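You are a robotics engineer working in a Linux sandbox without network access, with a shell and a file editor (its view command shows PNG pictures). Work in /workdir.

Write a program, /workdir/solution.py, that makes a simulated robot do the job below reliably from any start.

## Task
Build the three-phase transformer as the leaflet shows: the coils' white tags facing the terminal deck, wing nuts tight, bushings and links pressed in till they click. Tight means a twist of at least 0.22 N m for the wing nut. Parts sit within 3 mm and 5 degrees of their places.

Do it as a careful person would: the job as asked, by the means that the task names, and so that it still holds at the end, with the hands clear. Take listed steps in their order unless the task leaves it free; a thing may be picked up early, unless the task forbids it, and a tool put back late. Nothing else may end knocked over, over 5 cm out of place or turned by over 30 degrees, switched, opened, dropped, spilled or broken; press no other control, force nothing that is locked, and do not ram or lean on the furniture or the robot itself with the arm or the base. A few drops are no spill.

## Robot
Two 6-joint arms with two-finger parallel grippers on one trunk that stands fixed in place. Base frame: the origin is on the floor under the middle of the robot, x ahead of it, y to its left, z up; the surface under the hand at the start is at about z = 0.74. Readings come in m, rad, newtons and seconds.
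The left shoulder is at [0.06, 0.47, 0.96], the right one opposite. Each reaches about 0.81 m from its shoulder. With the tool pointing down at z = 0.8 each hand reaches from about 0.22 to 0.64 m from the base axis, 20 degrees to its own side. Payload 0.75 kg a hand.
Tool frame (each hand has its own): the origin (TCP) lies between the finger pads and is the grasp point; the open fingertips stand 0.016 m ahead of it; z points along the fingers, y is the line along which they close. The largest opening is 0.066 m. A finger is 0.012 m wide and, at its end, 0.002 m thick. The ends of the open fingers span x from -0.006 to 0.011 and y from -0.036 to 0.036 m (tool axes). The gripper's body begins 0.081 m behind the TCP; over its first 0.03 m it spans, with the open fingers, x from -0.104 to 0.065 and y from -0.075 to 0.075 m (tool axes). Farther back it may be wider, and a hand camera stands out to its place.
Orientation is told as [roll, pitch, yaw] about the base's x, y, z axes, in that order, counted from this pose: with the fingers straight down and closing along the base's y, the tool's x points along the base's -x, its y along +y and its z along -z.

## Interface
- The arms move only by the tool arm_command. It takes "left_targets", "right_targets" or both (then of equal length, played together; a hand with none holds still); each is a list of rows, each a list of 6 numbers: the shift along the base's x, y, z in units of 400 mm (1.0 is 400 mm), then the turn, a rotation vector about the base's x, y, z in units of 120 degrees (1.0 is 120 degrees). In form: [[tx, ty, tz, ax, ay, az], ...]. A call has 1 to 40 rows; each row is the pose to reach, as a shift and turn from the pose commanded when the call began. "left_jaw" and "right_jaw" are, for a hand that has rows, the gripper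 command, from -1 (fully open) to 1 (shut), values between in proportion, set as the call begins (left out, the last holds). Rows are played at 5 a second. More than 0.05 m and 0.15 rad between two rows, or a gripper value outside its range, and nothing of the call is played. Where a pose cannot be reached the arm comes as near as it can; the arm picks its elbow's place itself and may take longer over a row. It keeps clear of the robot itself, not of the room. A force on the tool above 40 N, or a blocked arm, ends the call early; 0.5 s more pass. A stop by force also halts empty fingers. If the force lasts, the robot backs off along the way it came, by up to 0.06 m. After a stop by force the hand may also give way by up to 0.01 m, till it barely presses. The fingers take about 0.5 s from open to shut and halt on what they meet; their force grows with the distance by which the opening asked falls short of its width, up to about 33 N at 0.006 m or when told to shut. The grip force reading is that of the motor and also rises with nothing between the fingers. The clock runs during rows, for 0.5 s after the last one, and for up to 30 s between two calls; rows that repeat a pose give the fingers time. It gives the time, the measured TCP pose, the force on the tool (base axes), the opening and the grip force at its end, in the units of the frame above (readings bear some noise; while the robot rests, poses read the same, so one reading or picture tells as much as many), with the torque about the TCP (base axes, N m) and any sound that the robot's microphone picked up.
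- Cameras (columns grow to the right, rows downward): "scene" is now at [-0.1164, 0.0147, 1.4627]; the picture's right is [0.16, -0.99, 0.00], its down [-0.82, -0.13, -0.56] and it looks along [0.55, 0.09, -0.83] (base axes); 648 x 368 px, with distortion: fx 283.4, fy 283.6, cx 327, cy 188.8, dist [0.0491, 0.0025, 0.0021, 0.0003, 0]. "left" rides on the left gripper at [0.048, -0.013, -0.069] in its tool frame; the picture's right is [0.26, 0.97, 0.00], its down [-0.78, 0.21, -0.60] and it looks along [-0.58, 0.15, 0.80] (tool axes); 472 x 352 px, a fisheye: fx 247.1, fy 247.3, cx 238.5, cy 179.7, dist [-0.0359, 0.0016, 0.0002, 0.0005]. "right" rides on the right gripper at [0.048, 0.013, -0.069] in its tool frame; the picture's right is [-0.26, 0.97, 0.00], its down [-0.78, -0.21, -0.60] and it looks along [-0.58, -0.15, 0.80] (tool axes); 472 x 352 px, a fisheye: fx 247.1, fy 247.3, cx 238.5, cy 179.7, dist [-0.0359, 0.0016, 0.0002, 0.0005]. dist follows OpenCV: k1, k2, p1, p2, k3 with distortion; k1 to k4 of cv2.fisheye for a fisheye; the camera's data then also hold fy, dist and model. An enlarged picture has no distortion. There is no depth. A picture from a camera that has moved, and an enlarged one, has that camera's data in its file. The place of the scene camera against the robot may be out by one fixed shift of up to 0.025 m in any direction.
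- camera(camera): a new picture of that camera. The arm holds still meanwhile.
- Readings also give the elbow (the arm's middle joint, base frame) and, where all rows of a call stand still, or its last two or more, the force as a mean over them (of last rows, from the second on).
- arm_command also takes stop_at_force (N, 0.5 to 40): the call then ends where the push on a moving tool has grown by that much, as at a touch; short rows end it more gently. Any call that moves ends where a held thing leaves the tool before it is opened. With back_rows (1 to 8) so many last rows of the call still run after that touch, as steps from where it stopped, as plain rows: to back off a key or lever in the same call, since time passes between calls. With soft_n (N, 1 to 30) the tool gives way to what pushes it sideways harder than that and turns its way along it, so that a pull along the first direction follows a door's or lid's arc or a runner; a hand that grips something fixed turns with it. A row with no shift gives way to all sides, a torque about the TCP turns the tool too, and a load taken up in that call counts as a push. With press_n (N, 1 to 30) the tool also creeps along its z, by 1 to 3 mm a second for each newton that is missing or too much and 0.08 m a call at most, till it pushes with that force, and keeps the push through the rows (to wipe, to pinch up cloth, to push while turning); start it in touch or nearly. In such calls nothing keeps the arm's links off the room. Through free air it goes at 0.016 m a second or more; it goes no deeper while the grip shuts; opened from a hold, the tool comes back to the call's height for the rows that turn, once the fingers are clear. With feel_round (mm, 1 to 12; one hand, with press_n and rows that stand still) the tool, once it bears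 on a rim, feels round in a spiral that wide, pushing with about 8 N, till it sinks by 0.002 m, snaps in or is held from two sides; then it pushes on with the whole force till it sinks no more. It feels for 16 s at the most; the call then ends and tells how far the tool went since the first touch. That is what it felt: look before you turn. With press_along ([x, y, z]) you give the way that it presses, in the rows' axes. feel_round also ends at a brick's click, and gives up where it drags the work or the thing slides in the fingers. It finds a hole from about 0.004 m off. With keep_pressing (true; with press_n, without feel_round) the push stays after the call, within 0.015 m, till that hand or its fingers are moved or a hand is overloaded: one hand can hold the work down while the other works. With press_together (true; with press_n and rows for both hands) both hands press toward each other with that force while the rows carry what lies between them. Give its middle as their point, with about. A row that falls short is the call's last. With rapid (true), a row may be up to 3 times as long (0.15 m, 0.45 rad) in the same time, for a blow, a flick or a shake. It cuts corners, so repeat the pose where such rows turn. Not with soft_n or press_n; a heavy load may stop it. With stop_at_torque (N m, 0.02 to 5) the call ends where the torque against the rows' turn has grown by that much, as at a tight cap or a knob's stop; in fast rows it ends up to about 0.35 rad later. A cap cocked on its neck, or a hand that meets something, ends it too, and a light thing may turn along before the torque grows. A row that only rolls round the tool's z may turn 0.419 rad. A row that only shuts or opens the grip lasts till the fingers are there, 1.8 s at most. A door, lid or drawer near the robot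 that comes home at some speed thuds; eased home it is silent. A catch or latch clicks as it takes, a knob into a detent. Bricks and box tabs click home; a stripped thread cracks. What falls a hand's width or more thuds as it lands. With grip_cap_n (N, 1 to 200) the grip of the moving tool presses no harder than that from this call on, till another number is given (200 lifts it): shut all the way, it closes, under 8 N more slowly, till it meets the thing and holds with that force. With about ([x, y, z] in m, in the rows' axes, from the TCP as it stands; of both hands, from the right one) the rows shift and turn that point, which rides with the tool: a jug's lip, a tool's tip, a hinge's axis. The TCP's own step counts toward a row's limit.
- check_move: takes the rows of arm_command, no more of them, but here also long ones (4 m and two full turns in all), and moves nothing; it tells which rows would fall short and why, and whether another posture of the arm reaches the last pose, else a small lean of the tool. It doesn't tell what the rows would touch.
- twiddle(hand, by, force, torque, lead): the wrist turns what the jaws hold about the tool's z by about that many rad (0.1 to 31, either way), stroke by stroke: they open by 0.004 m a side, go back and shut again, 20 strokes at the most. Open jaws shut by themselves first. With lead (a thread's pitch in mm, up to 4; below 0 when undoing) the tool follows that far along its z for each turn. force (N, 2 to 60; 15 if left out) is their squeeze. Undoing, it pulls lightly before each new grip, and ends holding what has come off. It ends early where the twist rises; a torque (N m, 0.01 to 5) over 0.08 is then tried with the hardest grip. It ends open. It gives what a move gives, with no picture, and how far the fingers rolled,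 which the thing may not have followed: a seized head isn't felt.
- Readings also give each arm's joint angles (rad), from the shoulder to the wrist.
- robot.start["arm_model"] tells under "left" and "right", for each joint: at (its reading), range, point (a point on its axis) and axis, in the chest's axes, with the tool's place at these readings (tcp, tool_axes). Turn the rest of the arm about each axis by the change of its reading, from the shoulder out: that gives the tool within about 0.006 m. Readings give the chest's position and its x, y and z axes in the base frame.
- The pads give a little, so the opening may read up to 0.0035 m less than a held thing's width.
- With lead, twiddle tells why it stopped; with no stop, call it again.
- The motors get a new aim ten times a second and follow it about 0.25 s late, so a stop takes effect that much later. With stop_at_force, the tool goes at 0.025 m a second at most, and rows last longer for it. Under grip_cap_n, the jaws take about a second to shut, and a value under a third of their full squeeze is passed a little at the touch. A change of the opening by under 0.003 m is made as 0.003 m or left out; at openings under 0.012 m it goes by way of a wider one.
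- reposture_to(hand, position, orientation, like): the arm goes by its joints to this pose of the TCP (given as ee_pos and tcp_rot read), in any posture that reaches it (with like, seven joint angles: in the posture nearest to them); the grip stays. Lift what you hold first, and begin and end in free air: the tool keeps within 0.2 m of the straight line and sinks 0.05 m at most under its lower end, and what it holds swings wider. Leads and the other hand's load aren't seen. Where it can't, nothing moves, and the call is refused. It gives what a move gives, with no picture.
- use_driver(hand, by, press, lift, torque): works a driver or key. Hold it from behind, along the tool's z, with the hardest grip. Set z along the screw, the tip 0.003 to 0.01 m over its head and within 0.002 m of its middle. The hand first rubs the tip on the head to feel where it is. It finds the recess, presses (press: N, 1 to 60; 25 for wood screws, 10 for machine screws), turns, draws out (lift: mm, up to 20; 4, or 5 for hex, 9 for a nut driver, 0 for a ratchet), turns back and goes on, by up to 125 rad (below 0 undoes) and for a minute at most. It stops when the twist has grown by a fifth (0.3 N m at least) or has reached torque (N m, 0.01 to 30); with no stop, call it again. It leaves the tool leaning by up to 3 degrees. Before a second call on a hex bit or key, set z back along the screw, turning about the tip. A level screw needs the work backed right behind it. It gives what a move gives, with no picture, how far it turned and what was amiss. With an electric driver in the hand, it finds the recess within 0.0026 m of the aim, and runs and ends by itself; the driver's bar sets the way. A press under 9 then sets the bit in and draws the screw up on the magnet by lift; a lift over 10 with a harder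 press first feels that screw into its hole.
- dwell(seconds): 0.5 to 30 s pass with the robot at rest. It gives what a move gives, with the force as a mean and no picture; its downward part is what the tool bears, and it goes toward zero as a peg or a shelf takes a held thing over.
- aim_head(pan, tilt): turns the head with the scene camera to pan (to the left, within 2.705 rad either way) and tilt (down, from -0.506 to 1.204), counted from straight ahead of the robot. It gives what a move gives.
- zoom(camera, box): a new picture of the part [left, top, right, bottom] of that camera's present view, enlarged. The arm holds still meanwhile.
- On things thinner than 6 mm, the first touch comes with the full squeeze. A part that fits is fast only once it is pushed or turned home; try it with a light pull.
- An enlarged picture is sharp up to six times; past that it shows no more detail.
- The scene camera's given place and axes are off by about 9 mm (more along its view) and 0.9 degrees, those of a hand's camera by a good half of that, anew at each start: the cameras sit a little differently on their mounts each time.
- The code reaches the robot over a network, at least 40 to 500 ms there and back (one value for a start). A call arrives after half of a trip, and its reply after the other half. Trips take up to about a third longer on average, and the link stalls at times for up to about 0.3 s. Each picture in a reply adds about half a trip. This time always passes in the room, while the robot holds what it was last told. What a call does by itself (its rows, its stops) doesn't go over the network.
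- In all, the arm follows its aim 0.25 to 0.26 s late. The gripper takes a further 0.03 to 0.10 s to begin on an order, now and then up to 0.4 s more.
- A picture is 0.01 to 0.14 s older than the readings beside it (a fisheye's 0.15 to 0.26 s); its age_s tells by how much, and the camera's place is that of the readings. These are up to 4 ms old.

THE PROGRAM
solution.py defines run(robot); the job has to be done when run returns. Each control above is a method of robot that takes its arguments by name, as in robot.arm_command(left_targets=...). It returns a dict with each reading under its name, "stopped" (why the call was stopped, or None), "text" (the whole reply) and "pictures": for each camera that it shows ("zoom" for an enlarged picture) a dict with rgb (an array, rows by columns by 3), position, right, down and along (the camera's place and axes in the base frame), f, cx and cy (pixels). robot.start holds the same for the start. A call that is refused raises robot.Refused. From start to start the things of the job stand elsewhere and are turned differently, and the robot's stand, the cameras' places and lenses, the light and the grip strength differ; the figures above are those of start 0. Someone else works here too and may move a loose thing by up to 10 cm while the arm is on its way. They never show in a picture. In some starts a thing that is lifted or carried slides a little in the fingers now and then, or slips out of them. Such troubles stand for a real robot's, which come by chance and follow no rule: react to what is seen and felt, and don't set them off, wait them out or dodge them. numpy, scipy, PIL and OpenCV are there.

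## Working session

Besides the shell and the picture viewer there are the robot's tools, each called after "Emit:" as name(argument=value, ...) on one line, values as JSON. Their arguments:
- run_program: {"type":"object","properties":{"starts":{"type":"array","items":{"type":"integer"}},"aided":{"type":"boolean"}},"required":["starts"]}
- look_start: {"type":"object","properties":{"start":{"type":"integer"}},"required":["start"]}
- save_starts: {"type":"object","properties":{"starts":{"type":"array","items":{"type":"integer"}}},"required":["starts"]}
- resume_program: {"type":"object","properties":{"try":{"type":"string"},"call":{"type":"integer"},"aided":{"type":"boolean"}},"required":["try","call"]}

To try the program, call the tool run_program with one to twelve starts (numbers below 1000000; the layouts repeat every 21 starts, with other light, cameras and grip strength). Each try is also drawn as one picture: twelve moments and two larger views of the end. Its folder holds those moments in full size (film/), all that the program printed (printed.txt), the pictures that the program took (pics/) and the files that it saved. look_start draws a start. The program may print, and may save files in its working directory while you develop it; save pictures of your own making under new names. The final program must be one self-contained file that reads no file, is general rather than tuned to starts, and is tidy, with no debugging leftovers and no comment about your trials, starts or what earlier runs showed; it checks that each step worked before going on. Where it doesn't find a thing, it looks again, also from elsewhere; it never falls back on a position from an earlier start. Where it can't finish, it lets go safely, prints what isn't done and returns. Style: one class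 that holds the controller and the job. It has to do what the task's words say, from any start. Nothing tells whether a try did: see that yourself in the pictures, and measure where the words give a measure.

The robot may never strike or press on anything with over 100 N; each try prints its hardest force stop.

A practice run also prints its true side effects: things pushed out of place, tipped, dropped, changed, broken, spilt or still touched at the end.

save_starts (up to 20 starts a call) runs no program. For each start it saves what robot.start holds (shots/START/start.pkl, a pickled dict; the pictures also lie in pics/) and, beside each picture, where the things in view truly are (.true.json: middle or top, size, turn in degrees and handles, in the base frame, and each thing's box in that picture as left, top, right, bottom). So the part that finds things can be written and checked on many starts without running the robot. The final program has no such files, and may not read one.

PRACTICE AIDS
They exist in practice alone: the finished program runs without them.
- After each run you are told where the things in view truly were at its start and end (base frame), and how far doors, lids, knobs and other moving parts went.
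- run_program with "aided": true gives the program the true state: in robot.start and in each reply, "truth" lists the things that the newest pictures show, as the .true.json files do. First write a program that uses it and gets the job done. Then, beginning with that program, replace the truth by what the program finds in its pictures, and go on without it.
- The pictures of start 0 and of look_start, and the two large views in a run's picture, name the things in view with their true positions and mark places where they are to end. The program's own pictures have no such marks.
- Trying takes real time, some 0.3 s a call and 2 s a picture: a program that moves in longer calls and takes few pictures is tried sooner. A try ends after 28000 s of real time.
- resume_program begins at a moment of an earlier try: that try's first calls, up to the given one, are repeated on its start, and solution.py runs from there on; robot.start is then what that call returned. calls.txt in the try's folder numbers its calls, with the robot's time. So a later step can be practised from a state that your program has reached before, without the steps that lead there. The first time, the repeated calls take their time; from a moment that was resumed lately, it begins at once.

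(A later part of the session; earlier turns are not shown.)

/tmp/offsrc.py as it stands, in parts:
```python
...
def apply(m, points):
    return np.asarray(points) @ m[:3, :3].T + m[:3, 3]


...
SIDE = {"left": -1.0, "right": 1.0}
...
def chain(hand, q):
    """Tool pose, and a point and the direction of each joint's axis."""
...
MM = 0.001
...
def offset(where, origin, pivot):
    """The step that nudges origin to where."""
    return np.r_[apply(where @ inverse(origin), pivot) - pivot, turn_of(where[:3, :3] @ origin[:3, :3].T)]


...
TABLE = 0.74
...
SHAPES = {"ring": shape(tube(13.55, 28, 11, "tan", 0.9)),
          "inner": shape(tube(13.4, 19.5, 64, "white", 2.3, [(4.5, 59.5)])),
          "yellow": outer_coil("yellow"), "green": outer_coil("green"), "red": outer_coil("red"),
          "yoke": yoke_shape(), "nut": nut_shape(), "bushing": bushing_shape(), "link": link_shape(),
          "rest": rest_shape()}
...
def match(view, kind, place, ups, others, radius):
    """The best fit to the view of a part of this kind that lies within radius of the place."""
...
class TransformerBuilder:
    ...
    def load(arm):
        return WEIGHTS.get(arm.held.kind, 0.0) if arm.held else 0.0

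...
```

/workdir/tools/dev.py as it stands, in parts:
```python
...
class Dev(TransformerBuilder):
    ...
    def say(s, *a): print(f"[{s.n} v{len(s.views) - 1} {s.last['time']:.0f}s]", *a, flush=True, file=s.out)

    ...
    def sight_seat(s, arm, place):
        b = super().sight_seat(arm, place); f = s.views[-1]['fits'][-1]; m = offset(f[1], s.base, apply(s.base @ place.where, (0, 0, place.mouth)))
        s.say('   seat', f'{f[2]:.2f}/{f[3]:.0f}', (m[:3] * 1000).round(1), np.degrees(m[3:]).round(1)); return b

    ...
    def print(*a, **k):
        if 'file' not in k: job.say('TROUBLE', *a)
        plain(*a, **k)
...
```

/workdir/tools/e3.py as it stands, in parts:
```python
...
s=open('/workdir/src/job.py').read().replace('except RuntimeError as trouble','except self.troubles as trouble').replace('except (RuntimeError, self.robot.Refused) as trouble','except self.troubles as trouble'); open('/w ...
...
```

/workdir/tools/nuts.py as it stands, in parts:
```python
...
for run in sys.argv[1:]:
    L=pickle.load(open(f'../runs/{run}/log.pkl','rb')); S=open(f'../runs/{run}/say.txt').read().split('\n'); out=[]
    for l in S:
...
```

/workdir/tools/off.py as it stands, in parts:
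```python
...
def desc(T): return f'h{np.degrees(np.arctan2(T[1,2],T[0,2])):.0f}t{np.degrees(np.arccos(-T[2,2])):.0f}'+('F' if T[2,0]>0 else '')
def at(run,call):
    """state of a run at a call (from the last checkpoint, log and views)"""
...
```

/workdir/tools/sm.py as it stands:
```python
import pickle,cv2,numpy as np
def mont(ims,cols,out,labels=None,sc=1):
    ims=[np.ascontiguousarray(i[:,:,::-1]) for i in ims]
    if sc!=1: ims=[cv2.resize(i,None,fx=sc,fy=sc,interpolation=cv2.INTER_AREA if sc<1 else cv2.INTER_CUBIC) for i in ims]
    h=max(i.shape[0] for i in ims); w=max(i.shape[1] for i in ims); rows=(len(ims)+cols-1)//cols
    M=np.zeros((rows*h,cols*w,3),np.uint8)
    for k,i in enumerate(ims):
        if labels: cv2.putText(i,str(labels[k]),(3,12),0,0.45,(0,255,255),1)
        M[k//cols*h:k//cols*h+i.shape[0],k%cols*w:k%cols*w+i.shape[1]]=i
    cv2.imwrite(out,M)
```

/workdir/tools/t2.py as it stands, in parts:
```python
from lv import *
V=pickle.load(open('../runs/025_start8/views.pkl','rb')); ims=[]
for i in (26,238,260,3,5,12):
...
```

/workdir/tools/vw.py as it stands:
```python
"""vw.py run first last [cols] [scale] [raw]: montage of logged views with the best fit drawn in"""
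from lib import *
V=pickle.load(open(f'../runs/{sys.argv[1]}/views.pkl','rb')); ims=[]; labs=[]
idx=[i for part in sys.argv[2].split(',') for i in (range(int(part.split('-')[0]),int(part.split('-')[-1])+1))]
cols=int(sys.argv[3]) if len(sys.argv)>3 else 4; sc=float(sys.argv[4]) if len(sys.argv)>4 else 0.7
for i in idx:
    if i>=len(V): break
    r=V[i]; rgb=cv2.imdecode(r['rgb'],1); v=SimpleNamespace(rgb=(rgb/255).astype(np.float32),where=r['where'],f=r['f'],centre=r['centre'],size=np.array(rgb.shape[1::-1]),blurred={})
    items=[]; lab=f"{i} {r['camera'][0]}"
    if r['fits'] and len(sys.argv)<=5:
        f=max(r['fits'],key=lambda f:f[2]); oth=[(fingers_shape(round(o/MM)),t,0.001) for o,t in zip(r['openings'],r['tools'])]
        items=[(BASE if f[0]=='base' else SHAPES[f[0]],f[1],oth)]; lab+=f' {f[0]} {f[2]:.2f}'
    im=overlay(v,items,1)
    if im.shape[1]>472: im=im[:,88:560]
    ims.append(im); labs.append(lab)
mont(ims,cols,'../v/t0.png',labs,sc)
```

```bash
cd /workdir && cat tools/rep.py | head -30; cat tools/sy.sh; python tools/rep.py 026 2>&1 | cut -c1-1500 | head -60
```

```text
"""rep.py run-number [starts]: compact report"""
import sys,glob,re
for d in sorted(glob.glob(f'/workdir/runs/{int(sys.argv[1]):03d}_start*'),key=lambda d:int(d.split('start')[1])):
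    if len(sys.argv)>2 and d.split('start')[1] not in sys.argv[2:]: continue
    try: L=open(d+'/say.txt').read().split('\n')
    except FileNotFoundError: continue
    out=[]
    for l in L:
        m=re.match(r'\[(\d+) v(-?\d+) (\d+)s\] (.*)',l)
        if not m:
            if l.strip(): out.append('\n'+l[:150])
            continue
        n,v,t,x=m.groups()
        if x.startswith('MOVE'): w=x.split(); out.append({'rough':'R','slide':'S','relay':'v','seat':''}[w[3]]+(w[1][:3] if w[3]!='relay' else ''))
        elif x.startswith('INSPECT'): out.append('ok' if ' True ' in x else f'\n  <{n} v{v} {x[:130]}>')
        elif x.startswith(('TROUBLE','GAVE','CRASH','SEARCH')) or (x.startswith('SURVEY') and '[]' not in x): out.append(f'\n  <{n} v{v} {x[:110]}>')
        elif 'robot:' in x and 'snap' not in x and 'torque' not in x: out.append(f'[{n}:'+re.sub(r'stopped in row \d+ \(\w+ hand\): |the commanded.*','',x.split("['")[1] if "['" in x else x)[:48]+']')
        elif x.startswith('real'): out.append(f'| {t}s {x}')
    print(d.split('/')[-1],' '.join(out))
#!/bin/bash
# sy.sh run_start from to [grep -v pattern]
awk -F'[][ ]' -v a=$2 -v b=$3 '{ if ($2>=a && $2<=b) print }' /workdir/runs/$1/say.txt | grep -vE "${4:-NOTHING}" | sed -E 's/ +/ /g; s/\[ /[/g; s/ \]/]/g; s/\. / /g; s/\.\]/]/g' | cut -c1-${5:-170}
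026_start0 Sred 
  <75 v29 TROUBLE red: the part does not lie as it was left> 
  <86 v37 SURVEY missing ['red']> rin ok rin ok v rin ok v inn ok inn ok v inn ok v gre ok yel [362:the held thing left the tool; ] 
  <362 v113 TROUBLE yellow: the part slipped out of the fingers> 
  <373 v121 SURVEY missing ['red']> Ryel 
  <376 v122 TROUBLE yellow: the part is not where it was seen> 
  <387 v130 SURVEY missing ['red']> Ryel 
  <390 v131 TROUBLE yellow: the part is not where it was seen> 
  <401 v139 SURVEY missing ['yellow', 'red']> 
  <402 v140 INSPECT yellow False 0.17 [0. 0. 0.] [0. 0. 0.] []> 
  <410 v148 SURVEY missing ['yellow', 'red']> 
  <441 v158 SEARCH 10 missing ['yellow']> 
  <441 v158 TROUBLE yellow: no part is within reach> 
  <452 v166 SURVEY missing ['yellow']> 
  <453 v167 INSPECT yellow False 0.17 [0. 0. 0.] [0. 0. 0.] []> 
  <453 v167 GAVE UP yellow dev: enough tries> Rred [461:the held thing left the tool; ] 
  <461 v169 TROUBLE red: the part slipped out of the fingers> 
  <472 v177 SURVEY missing ['yellow']> Rred 
  <488 v182 TROUBLE red: the part does not lie as it was left> 
  <498 v190 SURVEY missing ['yellow']> red ok ok ok yok ok nut [624:the held thing left the tool; ] [665:the held thing left the tool; ] ok nut ok bus ok bus ok v bus ok lin 
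  <1219 v303 INSPECT link False 0.08 [0. 0. 0.] [0. 0. 0.] []> 
  <1219 v303 TROUBLE link: the part does not sit right> 
  <1227 v311 SURVEY missing ['yellow']> lin ok v lin 
  <1310 v328 INSPECT link False 0.23 [0. 0. 0.] [0. 0. 0.] [('TRUE', [492, -116, 775], 98.0, 113)]> 
  <1310 v328 TROUBLE link: the part does not sit right> 
  <1318 v336 SURVEY missing ['yellow', 'link']> 
  <1319 v337 INSPECT link False 0.23 [0. 0. 0.] [0. 0. 0.] [('TRUE', [492, -116, 775], 98.0, 113)]> 
  <1327 v345 SURVEY missing ['yellow', 'link']> 
  <1358 v355 SEARCH 10 missing ['yellow', 'link']> 
  <1358 v355 TROUBLE link: no part is within reach> 
  <1369 v363 SURVEY missing ['yellow', 'link']> 
  <1370 v364 INSPECT link False 0.19 [0. 0. 0.] [0. 0. 0.] [('TRUE', [492, -116, 775], 98.0, 113)]> 
  <1378 v372 SURVEY missing ['yellow', 'link']> 
  <1409 v382 SEARCH 10 missing ['yellow', 'link']> 
  <1409 v382 TROUBLE link: no part is within reach> 
  <1420 v390 SURVEY missing ['yellow', 'link']> 
  <1421 v391 INSPECT link False 0.22 [0. 0. 0.] [0. 0. 0.] [('TRUE', [492, -116, 775], 98.0, 113)]> 
  <1429 v399 SURVEY missing ['yellow', 'link']> 
  <1460 v409 SEARCH 10 missing ['yellow', 'link']> 
  <1460 v409 TROUBLE link: no part is within reach> 
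  <1471 v417 SURVEY missing ['yellow', 'link']> 
  <1472 v418 INSPECT link False 0.18 [0. 0. 0.] [0. 0. 0.] [('TRUE', [492, -116, 775], 98.0, 113)]> 
  <1472 v418 GAVE UP link dev: enough tries> ok ok ok ok ok ok 
  <1478 v424 TROUBLE Not done: yellow, link> | 2834s real 2550
026_start1 v rin 
  <80 v31 TROUBLE ring: the part is not where it was seen> rin ok v rin ok v rin ok inn ok inn ok Rinn inn ok v gre ok v yel 
  <382 v120 INSPECT yellow False 0.84 [ 0.4 -0.2  0.4] [  0.1   0.7 -11.1] [('TRUE', [570, -112, 813], -101.0, 0)]> 
  <382 v120 TROUBLE yellow: the part does not sit right> 
  <391 v129 INSPECT yellow False 0.84 [ 0.2 -0.1  0.6] [  0.1   0.6 -11.1] [('TRUE', [570, -112, 813], -101.0, 0)]> yel ok red ok ok ok ok yok ok nut ok v nut ok bus ok bus 
  <961 v223 TROUBLE bushing: the part does not sit right in the fingers> bus ok bus ok lin 
  <1065 v251 TROUBLE link: the part does not sit right in the fingers> lin ok Rlin lin ok ok ok ok ok ok ok ok ok 
  <1162 v286 TROUBLE The transformer is built.> | 2242s real 1808
026_start3 rin ok v rin ok v rin ok inn ok inn ok Rinn inn ok v v gre ok Ryel yel ok v red ok ok ok ok Syok Syok Syok Syok Syok Syok Syok Syok Syok Ryok yok 
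  <551 v160 TROUBLE yoke: the part does not sit right in the fingers> yok ok nut 
  <604 v183 TROUBLE nut: the grip is not sound> nut 
  <622 v193 TROUBLE nut: the grip is not sound> nut 
  <640 v203 TROUBLE nut: the grip is not sound> nut 
  <658 v213 TROUBLE nut: the grip is not sound> 
  <669 v221 GAVE UP nut dev: enough tries> v 
  <676 v223 TROUBLE nut: the grip is not sound> v 
```

```bash
cd /workdir && python tools/rep.py 026 3 8 2>&1 | cut -c1-600 | tail -22; tools/sy.sh 026_start0 56 76 | head -60
```

```text
  <622 v193 TROUBLE nut: the grip is not sound> nut 
  <640 v203 TROUBLE nut: the grip is not sound> nut 
  <658 v213 TROUBLE nut: the grip is not sound> 
  <669 v221 GAVE UP nut dev: enough tries> v 
  <676 v223 TROUBLE nut: the grip is not sound> v 
  <694 v233 TROUBLE nut: the grip is not sound> v 
  <712 v243 TROUBLE nut: the grip is not sound> v 
  <730 v253 TROUBLE nut: the grip is not sound> 
  <741 v261 GAVE UP nut dev: enough tries> bus ok bus bus 
  <819 v276 INSPECT bushing False 0.54 [-0.3  0.1  1.8] [0.2 1.2 0. ] [('TRUE', [556, -62, 790], -171.0, 0)]> 
  <819 v276 TROUBLE bushing: the part does not sit right> 
  <828 v285 INSPECT bushing False 0.54 [-0.1  0.1  1.6] [0.2 1.2 0. ] [('TRUE', [556, -62, 790], -171.0, 0)]> bus ok bus ok lin ok lin [1000:the force on the tool passed its limit at 40 N (] 
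  <1007 v321 INSPECT link False 0.13 [0. 0. 0.] [0. 0. 0.] []> 
  <1007 v321 TROUBLE link: the part does not sit right> v lin ok ok ok ok ok ok ok ok ok 
  <1085 v350 TROUBLE Not done: nut, nut> | 1856s real 1546
026_start8 
  <58 v25 SURVEY missing ['link']> 
  <61 v26 SEARCH 1 missing []> Slin Slin Slin Slin Slin Slin rin ok rin ok v rin ok inn ok inn [282:the held thing left the tool; ] 
  <282 v77 TROUBLE inner: the part slipped out of the fingers> inn ok inn ok v gre [364:the held thing left the tool; ] 
  <364 v106 TROUBLE green: the part slipped out of the fingers> gre ok yel ok red ok ok ok ok Syok Syok Syok 
  <524 v148 TROUBLE yoke: the part does not lie as it was left> yok ok nut [717:the force on the tool passed its limit at 40 N (] ok nut ok bus ok bus ok bus ok v lin ok Rlin lin ok ok ok ok ok ok ok ok ok 
  <1274 v278 TROUBLE The transformer is built.> | 2126s real 1846
[58 v25 116s] SURVEY missing []
[58 v25 116s] MOVE red left slide 5.8 [641 -18 766] h-54t50 [0 80 0] w6 gain 0.08
[61 v26 157s] part red 0.62/207 [-0.6 -1 0.4] [1.9 -0.2 -0]
[62 v26 160s] glide True err [2.1 2.1 0.7] [-2 2 9] F [-5 4 1] w 6.0
[63 v27 160s] part red 0.62/182 [-1 -0.1 0.5] [-0.1 0 0]
[64 v27 162s] glide True err [-0.8 -0.7 -0.5] [2 -5 2] F [-5 4 2] w 6.0
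[65 v27 163s] glide True err [-0.5 -1.2 0.8] [0 3 -9] F [-6 4 2] w 6.0
[66 v27 164s] push 12.16 [-4.1 -3.2 -0.5] [-3 12 -16] F [2 -2 13] w 6.2
[67 v27 165s] push 12.16 [-9.4 0.9 -0.3] [-1 17 -32] F [4 -4 13] w 6.3
[68 v27 167s] push 12.16 [-12.7 8 -1] [-7 24 -50] F [1 -4 12] w 6.4
[69 v27 168s] push 12.16 [6.1 52.9 -19] [21 43 -21] F [1 2 -0] w 6.0
[72 v27 172s] glide True err [1.1 1.3 0.5] [-2 2 -2] F [6 -3 -3] w 6.0
[73 v27 174s] glide True err [-1.4 -2 0.4] [-2 -4 -2] F [6 -3 -2] w 6.0
[74 v28 174s] part red 0.27/174 [-11.5 -8.8 0.5] [-1 -3.5 -0.1]
[75 v29 174s] part red 0.23/244 [-3.6 36.4 0.5] [1.2 -7.2 146.4]
[75 v29 174s] TROUBLE red: the part does not lie as it was left
```

```bash
cd /workdir && tools/sy.sh 026_start3 596 660 | head -50; tools/sy.sh 026_start3 669 677; cd tools; python vw.py 026_start3 182,183,222,223 4 0.8
```

```text
[597 v181 1150s] INSPECT yoke True 0.75 [-0.2 -0.3 -0.6] [-1.3 -0 -1.5] [('TRUE', [619, -130, 862], 90.0, 0)]
[597 v181 1150s] MOVE nut right seat d0 L0 2.7 [422 -58 748] h-54t25F h75t65 [619 -61 873] w36 a0 M10.2/12.2
[600 v182 1160s] part nut 0.54/108 [0.3 3.1 0.5] [-0.6 -0.9 0.4]
[601 v182 1163s] glide True err [1.4 -0.6 -1.3] [-0 1 -0] F [1 2 2] w 51.9
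[602 v183 1163s] part nut 0.53/108 [-0.8 0.1 0.9] [-1 -0.3 -0.2]
[603 v183 1165s] glide True err [0 0.4 2.2] [-2 -5 -2] F [1 2 1] w 51.9
[604 v183 1166s] shut w 0.0 g 25.9 T [-0.11 0.05 -0.03]
[604 v183 1166s] TROUBLE nut: the grip is not sound
[606 v183 1170s] glide True err [0.5 -0.5 0] [6 0 1] F [1 0 -2] w 8.2
[615 v191 1178s] SURVEY missing []
[615 v191 1178s] MOVE nut right seat d0 L0 2.8 [422 -55 748] h-54t17F h0t75 [619 -61 873] w36 a0 M10.1/12.2
[618 v192 1190s] part nut 0.83/112 [2.9 -2.6 0.5] [-4.9 9.7 -4.8]
[619 v192 1192s] glide True err [0.5 0.3 0.3] [2 -1 -6] F [-5 -6 2] w 52.3
[620 v193 1192s] part nut 0.72/112 [-0.3 0.3 -0.3] [0.8 0 -0.4]
[621 v193 1194s] glide True err [2 0.6 1.1] [5 -3 -1] F [1 1 2] w 52.3
[622 v193 1196s] shut w 0.0 g 24.1 T [-0.06 0.01 0]
[622 v193 1196s] TROUBLE nut: the grip is not sound
[624 v193 1199s] glide True err [-1.1 -1 -1.7] [-8 2 3] F [0 0 -3] w 8.2
[633 v201 1207s] SURVEY missing []
[633 v201 1207s] MOVE nut right seat d0 L0 2.9 [453 -44 748] h-41t15 h0t75F [619 -61 873] w36 a0 M10.4/12.2
[636 v202 1220s] part nut 0.48/102 [-0.6 0.2 0.2] [-0.9 -0.5 1.9]
[637 v202 1223s] glide True err [1.6 0 1.2] [3 -3 -4] F [2 2 2] w 51.9
[638 v203 1223s] part nut 0.38/109 [-0.6 -0.3 -1] [-7.6 5.4 -5.4]
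[639 v203 1225s] glide True err [-0.3 0.2 -0.4] [-4 -2 1] F [-4 -5 1] w 51.9
[640 v203 1226s] shut w 0.0 g 25.7 T [-0.06 0.05 -0.02]
[640 v203 1226s] TROUBLE nut: the grip is not sound
[642 v203 1230s] glide True err [0.9 -1.5 -0.3] [4 4 -6] F [1 2 -3] w 8.2
[651 v211 1238s] SURVEY missing []
[651 v211 1238s] MOVE nut right seat d0 L0 2.6 [469 -48 748] h-23t45 h15t45F [619 -61 873] w36 a0 M10.0/12.2
[654 v212 1252s] part nut 0.83/106 [-4.6 2.4 -0.4] [10.4 -4.2 7.5]
[655 v212 1254s] glide True err [2.3 1.7 3.1] [5 -6 -3] F [2 5 -2] w 51.9
[656 v213 1254s] part nut 0.90/106 [-0.4 -0.3 -0.1] [-0.1 0.3 -0.3]
[657 v213 1257s] glide True err [-1.3 -1.3 -2.1] [-3 1 5] F [-3 -4 1] w 51.9
[658 v213 1258s] shut w 0.0 g 25.8 T [0.03 0.02 0]
[658 v213 1258s] TROUBLE nut: the grip is not sound
[660 v213 1262s] glide True err [2.2 1.3 0.6] [13 -7 -7] F [3 6 -3] w 8.2
[669 v221 1271s] SURVEY missing []
[669 v221 1271s] GAVE UP nut dev: enough tries
[669 v221 1271s] MOVE nut right relay 5.1 [370 -474 748] h172t5F h120t5F [386 -110 748] w36 a0 M5.8/12.2
[672 v222 1280s] part nut 0.68/100 [3 -0.6 3.9] [-1.1 -0.1 -2.3]
[673 v222 1283s] glide True err [-0.2 0.7 -0.4] [-1 -4 2] F [-1 -0 2] w 51.5
[674 v223 1283s] part nut 0.62/100 [-0.5 0 0.3] [0.6 0.1 0.8]
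[675 v223 1285s] glide True err [0.7 0.5 0.4] [6 2 6] F [-0 1 1] w 51.5
[676 v223 1286s] shut w 13.7 g 33.2 T [0.02 0.14 -0.01]
[676 v223 1286s] TROUBLE nut: the grip is not sound
```

View /workdir/v/t0.png

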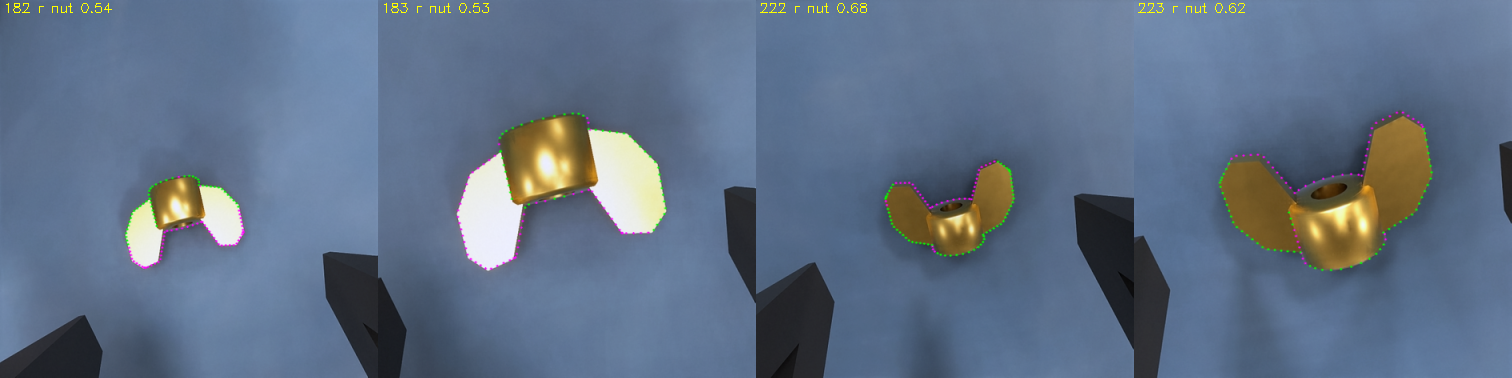

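```bash
cd /workdir/tools && cat > nl.py <<'E'
"""lying nuts: fitted pose at the last look before each pick, and where the fingertips were"""
from off import *
import glob,re
for run in sorted(glob.glob('../runs/02[56]_start*')):
    S=open(run+'/say.txt').read().split('\n'); V=pickle.load(open(run+'/views.pkl','rb')); L=pickle.load(open(run+'/log.pkl','rb')); cur=None
    for l in S:
        if 'MOVE' in l: cur=l.split('MOVE')[1].split() if 'MOVE nut' in l else None
        elif cur and 'shut w' in l:
            n,v=map(int,re.match(r'\[(\d+) v(\d+)',l).groups()); f=max([f for f in V[v]['fits'] if f[0]=='nut'],key=lambda f:f[2]); W=f[1]
            side=list(SIDE).index(cur[1]); s=at(run.split('/')[-1],n); T=chain(cur[1],L[n-2]['motors'][side]+s.arms[side].offsets)[0]
            tips=apply(W,np.array([(18,0,15),(-18,0,15),(0,0,6)])*MM)[:,2]; low=apply(W,SHAPES['nut'].corners)[:,2].min()
            ft=apply(T,np.array([(x,y,16) for x in (-2.5,7.5) for y in (-20,20)])*MM)[:,2]
            print(run[8:],cur[2],f'{f[2]:.2f}','up',W[2,:3].round(2),'tips',((tips-low)*1000).round(1),'low',round((low-TABLE)*1000,1),'finger',round((ft.min()-low)*1000,1),desc(T),'w',l.split('shut w')[1].split()[0]); cur=None
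E
python nl.py | cut -c1-170
```

```text
025_start0 seat 0.82 up [0. 1. 0.] tips [8.1 7.9 8. ] low -0.7 finger 2.5 h9t25 w 34.9
025_start0 seat 0.70 up [-0.04  1.   -0.01] tips [7.2 8.7 8. ] low -1.1 finger 1.7 h-34t34F w 34.9
025_start2 relay 0.80 up [ 0.  1. -0.] tips [8.1 7.9 8. ] low 1.4 finger 1.4 h47t25 w 34.7
025_start2 relay 0.61 up [-0.01  1.   -0.01] tips [7.8 8.1 8.1] low -0.6 finger 2.2 h6t25F w 34.7
025_start2 seat 0.81 up [-0.2   0.98 -0.  ] tips [ 4.2 11.5  7.8] low -1.4 finger 1.9 h-28t35 w 34.7
025_start2 rough 0.50 up [-0.13  0.99  0.05] tips [ 6.3 11.   8.2] low -3.8 finger 4.2 h31t2 w 35.0
025_start2 rough 0.72 up [-0.21  0.98  0.01] tips [ 4.2 11.7  7.9] low -2.5 finger 2.1 h-98t0 w 30.4
025_start2 rough 0.67 up [-0.2   0.98 -0.01] tips [ 4.2 11.4  7.9] low -1.0 finger 3.3 h39t4 w 35.3
025_start2 rough 0.65 up [-0.2   0.98  0.  ] tips [ 4.3 11.5  7.9] low -1.7 finger 0.8 h-117t9 w 35.0
025_start2 rough 0.61 up [-0.2   0.98  0.03] tips [ 4.7 11.7  8. ] low -2.3 finger 2.1 h112t6 w 35.3
025_start2 rough 0.78 up [-0.2   0.98  0.  ] tips [ 4.4 11.4  7.9] low -0.5 finger 0.9 h119t15 w 0.0
025_start2 seat 0.65 up [-0.18  0.98  0.02] tips [ 4.9 11.3  8. ] low -3.0 finger 2.7 h172t15F w 34.7
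025_start4 seat 0.76 up [-0.    1.   -0.03] tips [7.9 7.9 8.2] low 1.0 finger 2.2 h-155t25F w 34.8
025_start4 rough 0.66 up [ 0.2   0.98 -0.01] tips [11.3  4.3  7.9] low 1.7 finger 4.7 h-42t7 w 35.1
025_start4 rough 0.72 up [ 0.18  0.98 -0.  ] tips [11.2  4.5  7.9] low -1.9 finger 3.6 h-20t22F w 35.2
025_start4 rough 0.72 up [-0.2   0.98  0.02] tips [ 4.5 11.7  7.9] low -1.4 finger 3.1 h43t8F w 30.3
025_start4 rough 0.73 up [-0.19  0.98 -0.02] tips [ 4.5 11.1  8. ] low -1.0 finger 0.9 h119t22F w 35.2
025_start4 rough 0.67 up [-0.2   0.98 -0.01] tips [ 4.2 11.4  7.9] low -0.1 finger 2.3 h-17t14 w 35.2
025_start4 rough 0.59 up [-0.16  0.99  0.  ] tips [ 5.  10.8  7.9] low -2.2 finger 3.3 h-79t27F w 34.7
025_start4 rough 0.64 up [-0.19  0.98  0.05] tips [ 5.2 12.   8.1] low -1.4 finger 3.3 h179t6F w 35.2
025_start4 rough 0.69 up [-0.19  0.98  0.01] tips [ 4.6 11.5  7.9] low -1.7 finger 2.4 h124t16F w 34.8
025_start4 seat 0.54 up [0.19 0.98 0.01] tips [11.5  4.5  7.9] low -0.6 finger 1.5 h124t34 w 34.6
025_start8 seat 0.77 up [-0.01  1.   -0.03] tips [7.8 8.  8.1] low 1.7 finger 1.6 h-151t26F w 34.8
025_start8 seat 0.79 up [ 0.01  1.   -0.01] tips [8.1 7.9 8. ] low 0.7 finger 2.7 h-0t25 w 34.8
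026_start0 seat 0.79 up [0.01 1.   0.  ] tips [8.1 7.9 8. ] low -0.2 finger 2.0 h8t25 w 34.9
026_start0 seat 0.71 up [-0.03  1.   -0.01] tips [7.5 8.4 8.1] low -0.7 finger 2.7 h-35t35F w 34.9
026_start1 seat 0.75 up [-0.  1. -0.] tips [8. 8. 8.] low 0.6 finger 4.0 h38t16 w 34.8
026_start1 relay 0.63 up [0.   1.   0.05] tips [8.8 8.6 8.3] low -1.3 finger 3.6 h-1t4F w 34.8
026_start1 seat 0.84 up [0.19 0.98 0.  ] tips [11.4  4.3  7.8] low 0.2 finger 1.3 h-60t44 w 34.7
026_start3 seat 0.53 up [-0.    1.   -0.04] tips [7.8 7.9 8.2] low 1.4 finger 4.4 h-53t25F w 0.0
026_start3 seat 0.72 up [ 0.18  0.98 -0.  ] tips [11.1  4.6  7.9] low 0.3 finger 3.4 h-58t17F w 0.0
026_start3 seat 0.38 up [ 0.17  0.99 -0.04] tips [10.8  4.7  8.1] low -0.7 finger 3.2 h-39t16 w 0.0
026_start3 seat 0.90 up [-0.19  0.98 -0.01] tips [ 4.4 11.3  7.9] low -0.3 finger -0.7 h-16t45 w 0.0
026_start3 relay 0.62 up [0.01 1.   0.  ] tips [8.2 7.9 8. ] low 4.1 finger 3.9 h168t5F w 13.7
026_start3 relay 0.62 up [-0.19  0.98 -0.04] tips [ 4.3 11.1  8.1] low 2.2 finger 3.0 h171t15F w 24.2
026_start3 relay 0.76 up [-0.19  0.98 -0.01] tips [ 4.4 11.2  7.9] low 3.4 finger 2.2 h175t23F w 24.6
026_start3 relay 0.75 up [-0.19  0.98 -0.  ] tips [ 4.4 11.3  7.9] low 4.4 finger 3.8 h-5t6 w 0.0
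026_start8 seat 0.81 up [-0.01  1.   -0.02] tips [7.7 8.2 8.1] low 1.2 finger 2.7 h-149t25F w 34.8
026_start8 seat 0.79 up [ 0.    1.   -0.01] tips [8.  7.9 8.1] low 0.7 finger 2.4 h-1t25 w 34.8
```

```bash
cd /workdir && grep -E "MOVE|load|shut" runs/026_start3/say.txt | grep -v "MOVE nut" | awk '/MOVE/{m=$5" "$6" "$7; first=1} /load/{ if(first) print m, $0; first=0}' | sed -E 's/ +/ /g' | cut -c1-120 | grep right; cd tools; python - <<'E'
from off import *
import glob
for run in sorted(glob.glob('../runs/02[56]_start*')):
    s=at(run.split('/')[-1],100)
    print(run[8:],[ (offset(a.lens,a.mount,a.mount[:3,3])*[1e3,1e3,1e3,57.3,57.3,57.3]).round(1).tolist() for a in s.arms])
E
cat ov.py | head -20
```

```text
ring right seat [68 v28 160s] load True 0.85 2 [-1. -1. 1.4] [-0. 0. 0.]
ring right seat [109 v39 243s] load True 0.9 2 [ 0.7 -1. -0.6] [ 0. 0.1 -0. ]
ring right seat [158 v51 339s] load True 0.91 2 [ 1.6 -0.9 -0.7] [ 0.2 0. -0.1]
inner right seat [180 v58 381s] load True 0.78 2 [ 1.8 -0.8 -1.3] [ 0.3 0.4 -0.2]
inner right seat [201 v64 427s] load True 0.42 7 [ 0.6 -0.7 -1.4] [ 0. -0.8 -0. ]
inner right seat [255 v78 537s] load True 0.75 2 [ 1.8 -1. -1. ] [-0.1 -0.1 0.1]
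green right seat [299 v91 632s] load True 0.62 4 [ 0.3 -0.5 -1.2] [-2.3 -1.6 -0.6]
yellow right seat [343 v103 719s] load True 0.62 4 [ 1.2 -0.5 -0.8] [-0.1 0.8 0.1]
red right seat [383 v115 805s] load True 0.64 4 [ 0.2 -0.9 -2. ] [-0.8 -2.3 -0.3]
yoke right rough [532 v153 1053s] load True 0.58 3 [-0.2 -0.9 1.2] [ 2. -0.7 -0.1]
yoke right seat [551 v160 1086s] load False 0.28 8 [0. 0. 0.] [0. 0. 0.]
yoke right seat [580 v175 1124s] load True 0.54 8 [ 1.4 -1.5 4.2] [-0.5 0.2 -0.7]
bushing right seat [750 v264 1377s] load True 0.49 7 [ 1. -0.6 -1.1] [-1.4 0.5 1.5]
bushing right seat [781 v271 1427s] load True 0.5 7 [-0.2 -0.4 0.6] [-1.5 0.5 -1.1]
bushing right seat [836 v288 1504s] load True 0.64 2 [ 0.5 -0.9 0.5] [-0.3 0.2 0.1]
bushing right seat [858 v292 1543s] load True 0.53 7 [ 2.4 -0.5 0.4] [-1.1 -0.4 1.6]
link right seat [906 v302 1614s] load True 0.77 2 [ 0.7 -1. -0.1] [-0.5 -0.2 -0.3]
link right seat [983 v318 1711s] load True 0.69 2 [ 1.9 -0.9 0.5] [-0.1 2.3 1. ]
link right relay [1025 v332 1774s] load True 0.63 2 [ 0.1 -0.9 0. ] [-0.6 -1.4 -0.2]
link right seat [1041 v337 1801s] load True 0.69 2 [-0.7 -0.7 1.2] [-0.5 1.3 -0.1]
025_start0 [[0.3, 5.8, -5.9, -0.1, 0.3, 0.4], [0.5, 0.5, -0.4, -0.1, -0.1, -0.1]]
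025_start2 [[-1.4, -10.2, -0.6, 0.3, 0.1, 0.1], [0.3, -7.6, 4.0, 0.5, -0.0, -0.0]]
025_start4 [[1.2, -1.1, -3.8, 0.1, 0.2, -0.1], [-5.1, -0.9, -1.7, 0.3, -0.3, -0.4]]
025_start8 [[-2.9, 1.0, -1.9, 0.1, 0.4, 0.1], [1.8, -1.9, -6.9, 0.1, 0.1, -0.2]]
026_start0 [[0.6, 5.9, -5.9, -0.1, 0.4, 0.4], [0.2, 0.6, -0.4, -0.1, -0.1, -0.1]]
026_start1 [[-7.8, 1.6, 7.5, -0.5, 0.4, 0.1], [4.4, -2.8, -2.8, -0.6, 0.2, 0.8]]
026_start3 [[-2.2, -2.6, -5.5, 0.1, 0.5, -0.0], [-3.9, -5.7, -0.4, -0.1, 0.3, -0.3]]
026_start8 [[-3.2, 0.9, -1.5, 0.1, 0.5, 0.1], [1.8, -1.9, -6.8, 0.1, 0.1, -0.2]]
"""ov.py run idx,.. : believed fingers/parts/base drawn into logged views"""
from lib import *
V=pickle.load(open(f'../runs/{sys.argv[1]}/views.pkl','rb')); ims=[]; labs=[]
idx=[i for part in sys.argv[2].split(',') for i in (range(int(part.split('-')[0]),int(part.split('-')[-1])+1))]
cols=int(sys.argv[3]) if len(sys.argv)>3 else 2; sc=float(sys.argv[4]) if len(sys.argv)>4 else 1
for i in idx:
    r=V[i]; rgb=cv2.imdecode(r['rgb'],1); v=SimpleNamespace(rgb=(rgb/255).astype(np.float32),where=r['where'],f=r['f'],centre=r['centre'],size=np.array(rgb.shape[1::-1]),blurred={})
    items=[(BASE,r['base'])]+[(fingers_shape(round(o/MM)),t) for o,t in zip(r['openings'],r['tools'])]+[(SHAPES[h[0]],t@h[1]) for h,t in zip(r['held'],r['tools']) if h]
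    items+=[(SHAPES[p['kind']],p['where']) for p in r['parts']]
    ims.append(overlay(v,items,1)); labs.append(str(i))
mont(ims,cols,'../v/t0.png',labs,sc)
```

```bash
cd /workdir && tools/sy.sh 026_start3 400 552 "glide" 130 | head -100
```

```text
[400 v119 834s] INSPECT red True 0.79 [0.4 0.7 0.4] [0.3 0.4 1.3] [('TRUE', [620, -197, 813], -88.0, 0)]
[401 v120 834s] INSPECT green True 0.74 [0.2 0 -0.5] [0.1 0.5 -0.9] [('TRUE', [619, -130, 813], -90.0, 0)]
[402 v121 834s] INSPECT yellow True 0.79 [0.4 1.3 0.7] [0.2 0.6 -0.6] [('TRUE', [621, -61, 813], -90.0, 0)]
[403 v122 834s] INSPECT red True 0.78 [0.4 0.7 0.4] [0.3 0.4 1.3] [('TRUE', [620, -197, 813], -88.0, 0)]
[403 v122 834s] MOVE yoke right slide 3.1 [623 -462 751] h115t10 [0 70 0] w44 gain 0.07
[406 v123 849s] part yoke 0.74/244 [3.7 -0.3 1.7] [0.7 0.3 0]
[408 v124 851s] part yoke 0.71/212 [-0.1 0.2 0] [-0.4 0.3 0.1]
[411 v124 856s] push 15.04 [1.4 -1.1 -7.1] [-3 9 -1] F [2 -1 12] w 44.1
[416 v125 861s] part yoke 0.65/244 [1.7 0.6 0.3] [-0.1 -0.1 -0.1]
[416 v125 861s] MOVE yoke right slide 3.1 [626 -462 751] h114t2F [0 70 0] w44 gain 0.07
[419 v126 872s] part yoke 0.72/223 [-2.9 1.3 1.6] [0.1 0.1 -0.2]
[421 v127 874s] part yoke 0.74/186 [0 -0.4 -0] [-0.1 -0.1 0.2]
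[424 v127 878s] push 15.04 [-7.8 0.2 -8.2] [1 10 15] F [-2 1 8] w 43.7
[429 v128 884s] part yoke 0.75/214 [4.9 0.6 1.1] [0.2 0 -0.1]
[429 v128 884s] MOVE yoke right slide 3.1 [625 -461 751] h-84t14 [0 70 0] w42 gain 0.07
[432 v129 890s] part yoke 0.81/244 [-1 2.6 1.7] [-0.1 -0.1 -0]
[434 v130 892s] part yoke 0.80/235 [-0 0.1 -0] [-0.1 -0 0]
[437 v130 897s] push 15.04 [-6.2 2.1 -7.2] [-1 18 -0] F [3 1 8] w 41.0
[442 v131 902s] part yoke 0.79/244 [5.3 0.6 0.4] [0.2 -0.5 0.2]
[442 v131 902s] MOVE yoke right slide 3.1 [624 -459 751] h-74t31F [0 70 0] w44 gain 0.07
[445 v132 913s] part yoke 0.79/162 [1.8 0.1 0.5] [-6.5 -1.1 -0.2]
[447 v133 916s] part yoke 0.81/127 [0.8 0.5 0.5] [0.2 0.7 -0.1]
[450 v133 920s] push 15.04 [1.9 1.5 -7.5] [5 1 -6] F [-4 -0 9] w 43.7
[455 v134 926s] part yoke 0.82/152 [-0.3 -1.5 -0.1] [0.6 -0.3 0]
[455 v134 926s] MOVE yoke right slide 3.7 [626 -458 752] h105t6F [0 70 0] w19 gain 0.07
[458 v135 937s] part yoke 0.82/174 [-2 -4.3 0.4] [0.9 0.7 0.1]
[460 v136 939s] part yoke 0.63/229 [-0.3 1 0.3] [4.2 0.6 -0]
[463 v136 943s] push 15.04 [-5.6 -3.9 -9.3] [-2 8 1] F [9 -1 12] w 19.1
[468 v137 949s] part yoke 0.72/244 [3.9 0.2 0.2] [0.7 0.1 -0]
[468 v137 949s] MOVE yoke right slide 3.0 [624 -462 751] h115t10 [0 70 0] w44 gain 0.07
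[471 v138 960s] part yoke 0.71/235 [2 -0.1 1.4] [0.1 0.1 -0]
[473 v139 962s] part yoke 0.71/214 [0.3 -0.1 -0.3] [-0.4 0.1 0.1]
[476 v139 966s] push 15.04 [-1.4 0.7 -7.8] [4 14 6] F [6 -1 15] w 43.7
[481 v140 972s] part yoke 0.68/244 [4.1 -1.2 0.5] [0 -0.2 -0.1]
[481 v140 972s] MOVE yoke right slide 3.1 [627 -462 751] h-66t9 [0 70 0] w42 gain 0.07
[484 v141 983s] part yoke 0.75/244 [-3.2 2.3 1.5] [0 -0 -0]
[486 v142 985s] part yoke 0.74/225 [0.7 0.1 -0] [-0.1 0.4 -0.1]
[489 v142 990s] push 15.04 [-4.5 2.8 -7.7] [2 10 -6] F [-1 0 8] w 41.0
[494 v143 995s] part yoke 0.78/244 [1.2 -0.8 1] [0.2 -0.5 0.1]
[494 v143 995s] MOVE yoke right slide 3.1 [624 -460 751] h-62t1 [0 70 0] w44 gain 0.07
[497 v144 1000s] part yoke 0.70/227 [-0.2 -1 1.7] [-0 0.1 0.1]
[499 v145 1002s] part yoke 0.70/208 [-0.1 -0 0] [-0.1 -0 0]
[502 v145 1007s] push 15.04 [-2.9 -0.2 -7.7] [-1 12 5] F [-4 1 9] w 44.1
[507 v146 1012s] part yoke 0.72/226 [2.5 -0.9 0.4] [0.2 0.1 -0]
[507 v146 1012s] MOVE yoke right slide 3.1 [624 -461 751] h91t0 [0 70 0] w44 gain 0.07
[510 v147 1022s] part yoke 0.81/190 [1.1 1.7 -0.1] [8.4 0.4 -0.2]
[512 v148 1024s] part yoke 0.74/165 [-1 0.5 -0.1] [3.1 -0.7 -0.2]
[515 v148 1028s] push 15.04 [-1.5 1.3 -8.1] [1 6 -13] F [-2 0 12] w 43.3
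[516 v148 1030s] push 15.04 [-1.4 1.6 -8.1] [-2 10 -30] F [-6 -2 13] w 43.7
[517 v148 1031s] push 15.04 [-0.6 3.4 -8.2] [-13 15 -66] F [-8 -6 15] w 43.7
[522 v149 1037s] part yoke 0.82/176 [2.3 -1.6 0.6] [-0.4 0.8 0.2]
[522 v149 1037s] MOVE yoke right rough 3.2 [626 -459 754] h19t42 h124t42 [318 -201 744] w24 a0 M11.9/12.2
[525 v150 1045s] part yoke 0.69/198 [-3.8 -0.9 -2.2] [-2.2 0.8 0.6]
[527 v151 1048s] part yoke 0.59/198 [-0.1 -0.4 0] [-0.4 0.2 -0]
[529 v151 1051s] shut w 23.8 g 33.1 T [-0.15 0.15 0.03]
[532 v153 1053s] load True 0.58 3 [-0.2 -0.9 1.2] [2 -0.7 -0.1]
[535 v155 1058s] load True 0.47 8 [-1 2.9 7] [-1 -2.3 -1.6]
[540 v156 1065s] part yoke 0.63/198 [-5.7 -2.4 -1.6] [-1 -1.1 4.2]
[540 v156 1065s] MOVE yoke right seat d0 L0 4.1 [317 -202 753] h-69t56 h90t55 [619 -129 852] w24 a0 M10.4/12.2
[544 v157 1078s] part yoke 0.53/198 [-1.9 1.7 -2.7] [0.4 -0.5 -0.5]
[546 v158 1081s] part yoke 0.56/198 [0.1 -1.9 -0.9] [0.1 -1.2 0.3]
[548 v158 1084s] shut w 23.8 g 32.8 T [0.2 0 -0.06]
[551 v160 1086s] load False 0.28 8 [0 0 0] [0 0 0]
[551 v160 1086s] TROUBLE yoke: the part does not sit right in the fingers
[551 v160 1086s] put away, strength 12.2
```

```bash
cd /workdir && for r in 026_start3 026_start0 026_start1 026_start8; do echo $r $(grep -E "MOVE|shut" runs/$r/say.txt | awk '/MOVE/{m=substr($5,1,3) substr($6,1,1); first=1} /shut/{ if(first) printf "%s:%s ", m, $6; first=0}' | cut -c1-330); done; cd tools; python ov.py 026_start3 136,153,183,264 4 0.85
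```

```text
026_start3 rinr:53.8 rinl:54.2 rinr:53.8 rinl:54.2 rinr:53.8 innr:37.8 innr:38.6 innl:38.2 innr:37.8 grel:56.9 grer:56.9 yell:57.3 yelr:56.9 redl:56.9 redr:57.3 yokr:23.8 yokr:23.8 yokr:23.8 nutr:0.0 nutr:0.0 nutr:0.0 nutr:0.0 nutr:13.7 nutr:24.2 nutr:24.6 nutr:0.0 busr:24.6 busr:24.6 busr:24.6 busr:24.6 linr:34.7 linr:34.7 linr:34.7 linr:
026_start0 rinr:53.8 rinl:54.2 rinl:54.7 rinr:54.7 innl:38.2 innr:37.9 innl:38.2 innl:37.9 innr:38.1 grel:57.1 grer:57.3 yell:57.3 redl:48.9 redl:56.6 redr:57.4 yokr:23.7 nutr:34.9 nutr:34.9 busr:24.5 busr:24.6 busr:24.6 busr:24.6 linr:35.0 linr:34.9 linr:34.9 linr:35.1
026_start1 rinl:54.4 rinr:54.4 rinl:54.8 rinr:54.8 rinl:54.4 rinr:54.3 innr:37.9 innr:38.1 innl:37.9 innr:37.9 grel:57.4 grer:57.1 yell:57.1 yelr:57.3 yelr:56.9 redr:57.3 yokr:23.7 nutr:34.8 nutr:34.8 nutr:34.7 busr:24.8 busr:24.6 busr:24.4 busr:24.8 linr:34.8 linr:34.8 linr:44.5 linr:34.9
026_start8 rinl:54.0 rinl:54.5 rinl:54.8 rinr:54.0 innl:38.0 innl:38.2 innl:38.0 innl:38.0 grel:57.5 grel:57.3 grel:57.0 yell:57.3 redl:57.5 yokr:23.8 nutr:34.8 nutr:34.8 busr:24.5 busl:24.5 busr:24.5 linr:34.8 linl:35.0 linr:44.5 linr:35.2
```

View /workdir/v/t0.png

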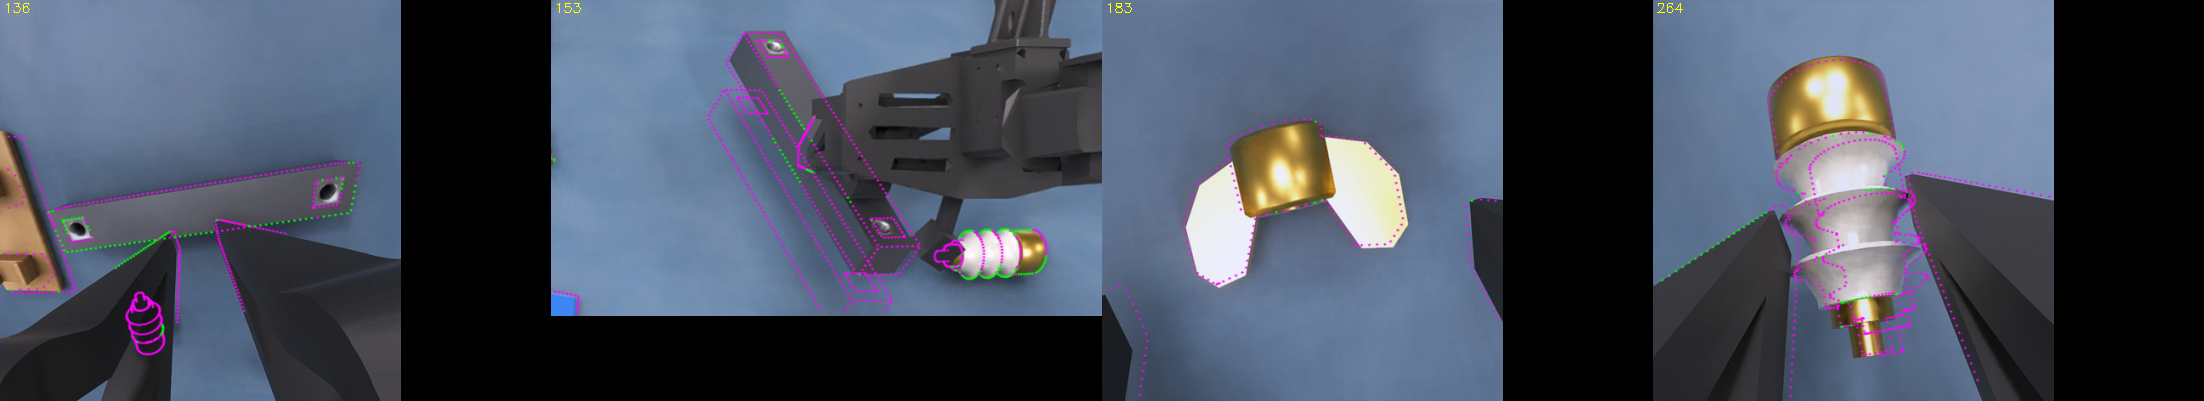

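```bash
cd /workdir && ls runs/026_start3/pics | head -20 | tr '\n' ' '; cat runs/026_start3/pics/$(ls runs/026_start3/pics | grep zoom.json | sed -n 3p) | head -c 700; grep -n "def overlay" -A14 tools/lib.py; sed -n 1,60p src/shapes.py
```

```text
000_left.json 000_left.png 000_right.json 000_right.png 000_scene.json 000_scene.png 006_scene.json 006_scene.png 007_zoom.json 007_zoom.png 010_zoom.json 010_zoom.png 015_zoom.json 015_zoom.png 020_zoom.json 020_zoom.png 022_zoom.json 022_zoom.png 025_zoom.json 025_zoom.png {"position": [0.1717, -0.5369, 1.1874], "right": [0.2535, 0.9674, 0.0037], "down": [0.7791, -0.2064, 0.592], "along": [0.5733, -0.1472, -0.8059], "f": 404.4, "cx": 237.0, "cy": 235.0, "age_s": 0.221}15:def overlay(view,items,sc=2,crop=None):
16-    im=cv2.resize((np.clip(view.rgb,0,1)*255).astype(np.uint8),None,fx=sc,fy=sc,interpolation=cv2.INTER_CUBIC)
17-    allp=[]
18-    for it in items:
19-        body,where=it[:2]; s=outline(view,body,where,it[2] if len(it)>2 else (),most=3000)
20-        if not len(s.index): continue
21-        miss,st=find_edges(view,s,3); allp.append(s.pixels)
22-        for u,m,k in zip(s.pixels,miss,st):
23-            c=(0,255,0) if abs(m)<1 and k>0.2 else (255,0,255)
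24-            cv2.circle(im,tuple(int(x) for x in np.round(((u+0.5)*sc-0.5)*16)),12,c,-1,cv2.LINE_AA,4)
25-    if crop and allp:
26-        c=((np.vstack(allp).min(0)+np.vstack(allp).max(0))/2*sc).astype(int); c=np.clip(c,crop//2,np.array(im.shape[1::-1])-crop//2)
27-        im=im[c[1]-crop//2:c[1]+crop//2,c[0]-crop//2:c[0]+crop//2]
28-    return im
# ---------------------------------------------------------------- shapes
# A shape holds convex solids (for sight lines and clearances) and points along its edges,
# each with the two faces that meet there (for matching pictures). Sizes are given in mm.

MM = 0.001
PAINTS = ["grey", "steel", "white", "brown", "maroon", "blue", "brass", "tan", "copper", "yellow", "green", "red",
          "dark", "table"]


def edge_rows(a, b, normals, into, paints, sharp, step):
    """Rows of point, tangent, two normals, the way into the first face, two paints and sharpness."""
    a, b = np.atleast_2d(a), np.atleast_2d(b)
    count = max(1, int(round(np.linalg.norm(b[0] - a[0]) / step)))
    rest = np.column_stack([unit(b - a), np.atleast_2d(normals[0]), np.atleast_2d(normals[1]), np.atleast_2d(into),
                            np.tile([PAINTS.index(paints[0]), PAINTS.index(paints[1]), sharp], (len(a), 1))])
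    return np.vstack([np.column_stack([(a + (b - a) * (i + 0.5) / count) * MM, rest]) for i in range(count)])


def hull(corners, paint, step=3.0, sharp=False, seen=True):
    corners = np.asarray(corners, float)
    outer = ConvexHull(corners)
    rows = [np.zeros((0, 18))]
    for i, (face, beside) in enumerate(zip(outer.simplices, outer.neighbors) if seen else ()):
        for k, j in enumerate(beside):
            first, second = outer.equations[i, :3], outer.equations[j, :3]
            if j > i and first @ second < 0.9995:
                a, b = corners[np.delete(face, k)]
                into = np.cross(first, unit(b - a))
                into *= np.sign(into @ (corners[face[k]] - a))
                rows.append(edge_rows(a, b, (first, second), into, (paint, paint), sharp and first @ second < 0.5, step))
    return SimpleNamespace(edges=np.vstack(rows), solids=[corners[outer.vertices] * MM])


def box(xs, ys, zs, paint, bevel=0.0, **options):
    low, high = np.array([xs, ys, zs], float).T
    signs = np.array(list(product((-1, 1), repeat=3)))
    corners = [(low + high) / 2 + signs * ((high - low) / 2 - bevel * (1 - axis)) for axis in np.eye(3)]
    return hull(np.unique(np.vstack(corners), axis=0), paint, **options)


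def lathe(profile, at=(0, 0), step=3.0, solids=(), creases=()):
    """A turned shape. The profile lists (radius, height, paint of the face that follows), outside going up.

    Solids are (bore, [(radius, height), ...]) for each convex stretch.
    """
    sides = 48 if max(p[0] for p in profile) > 8 else 24
    angle = np.arange(sides) * 2 * np.pi / sides
    half = np.pi / sides
    centre = np.array([*at, 0.0])

    def around(radial, axial, phase):
        return np.column_stack([radial * np.cos(angle + phase), radial * np.sin(angle + phase), np.full(sides, axial)])

    rz = np.array([p[:2] for p in profile], float)
    ways = unit(np.diff(rz, axis=0))
    rows = []
    for i, (dr, dz) in enumerate(ways):
        paint = profile[i][2]
        if abs(dz) > 0.2:
            rows.append(edge_rows(around(*rz[i], 0) + centre, around(*rz[i + 1], 0) + centre,
```

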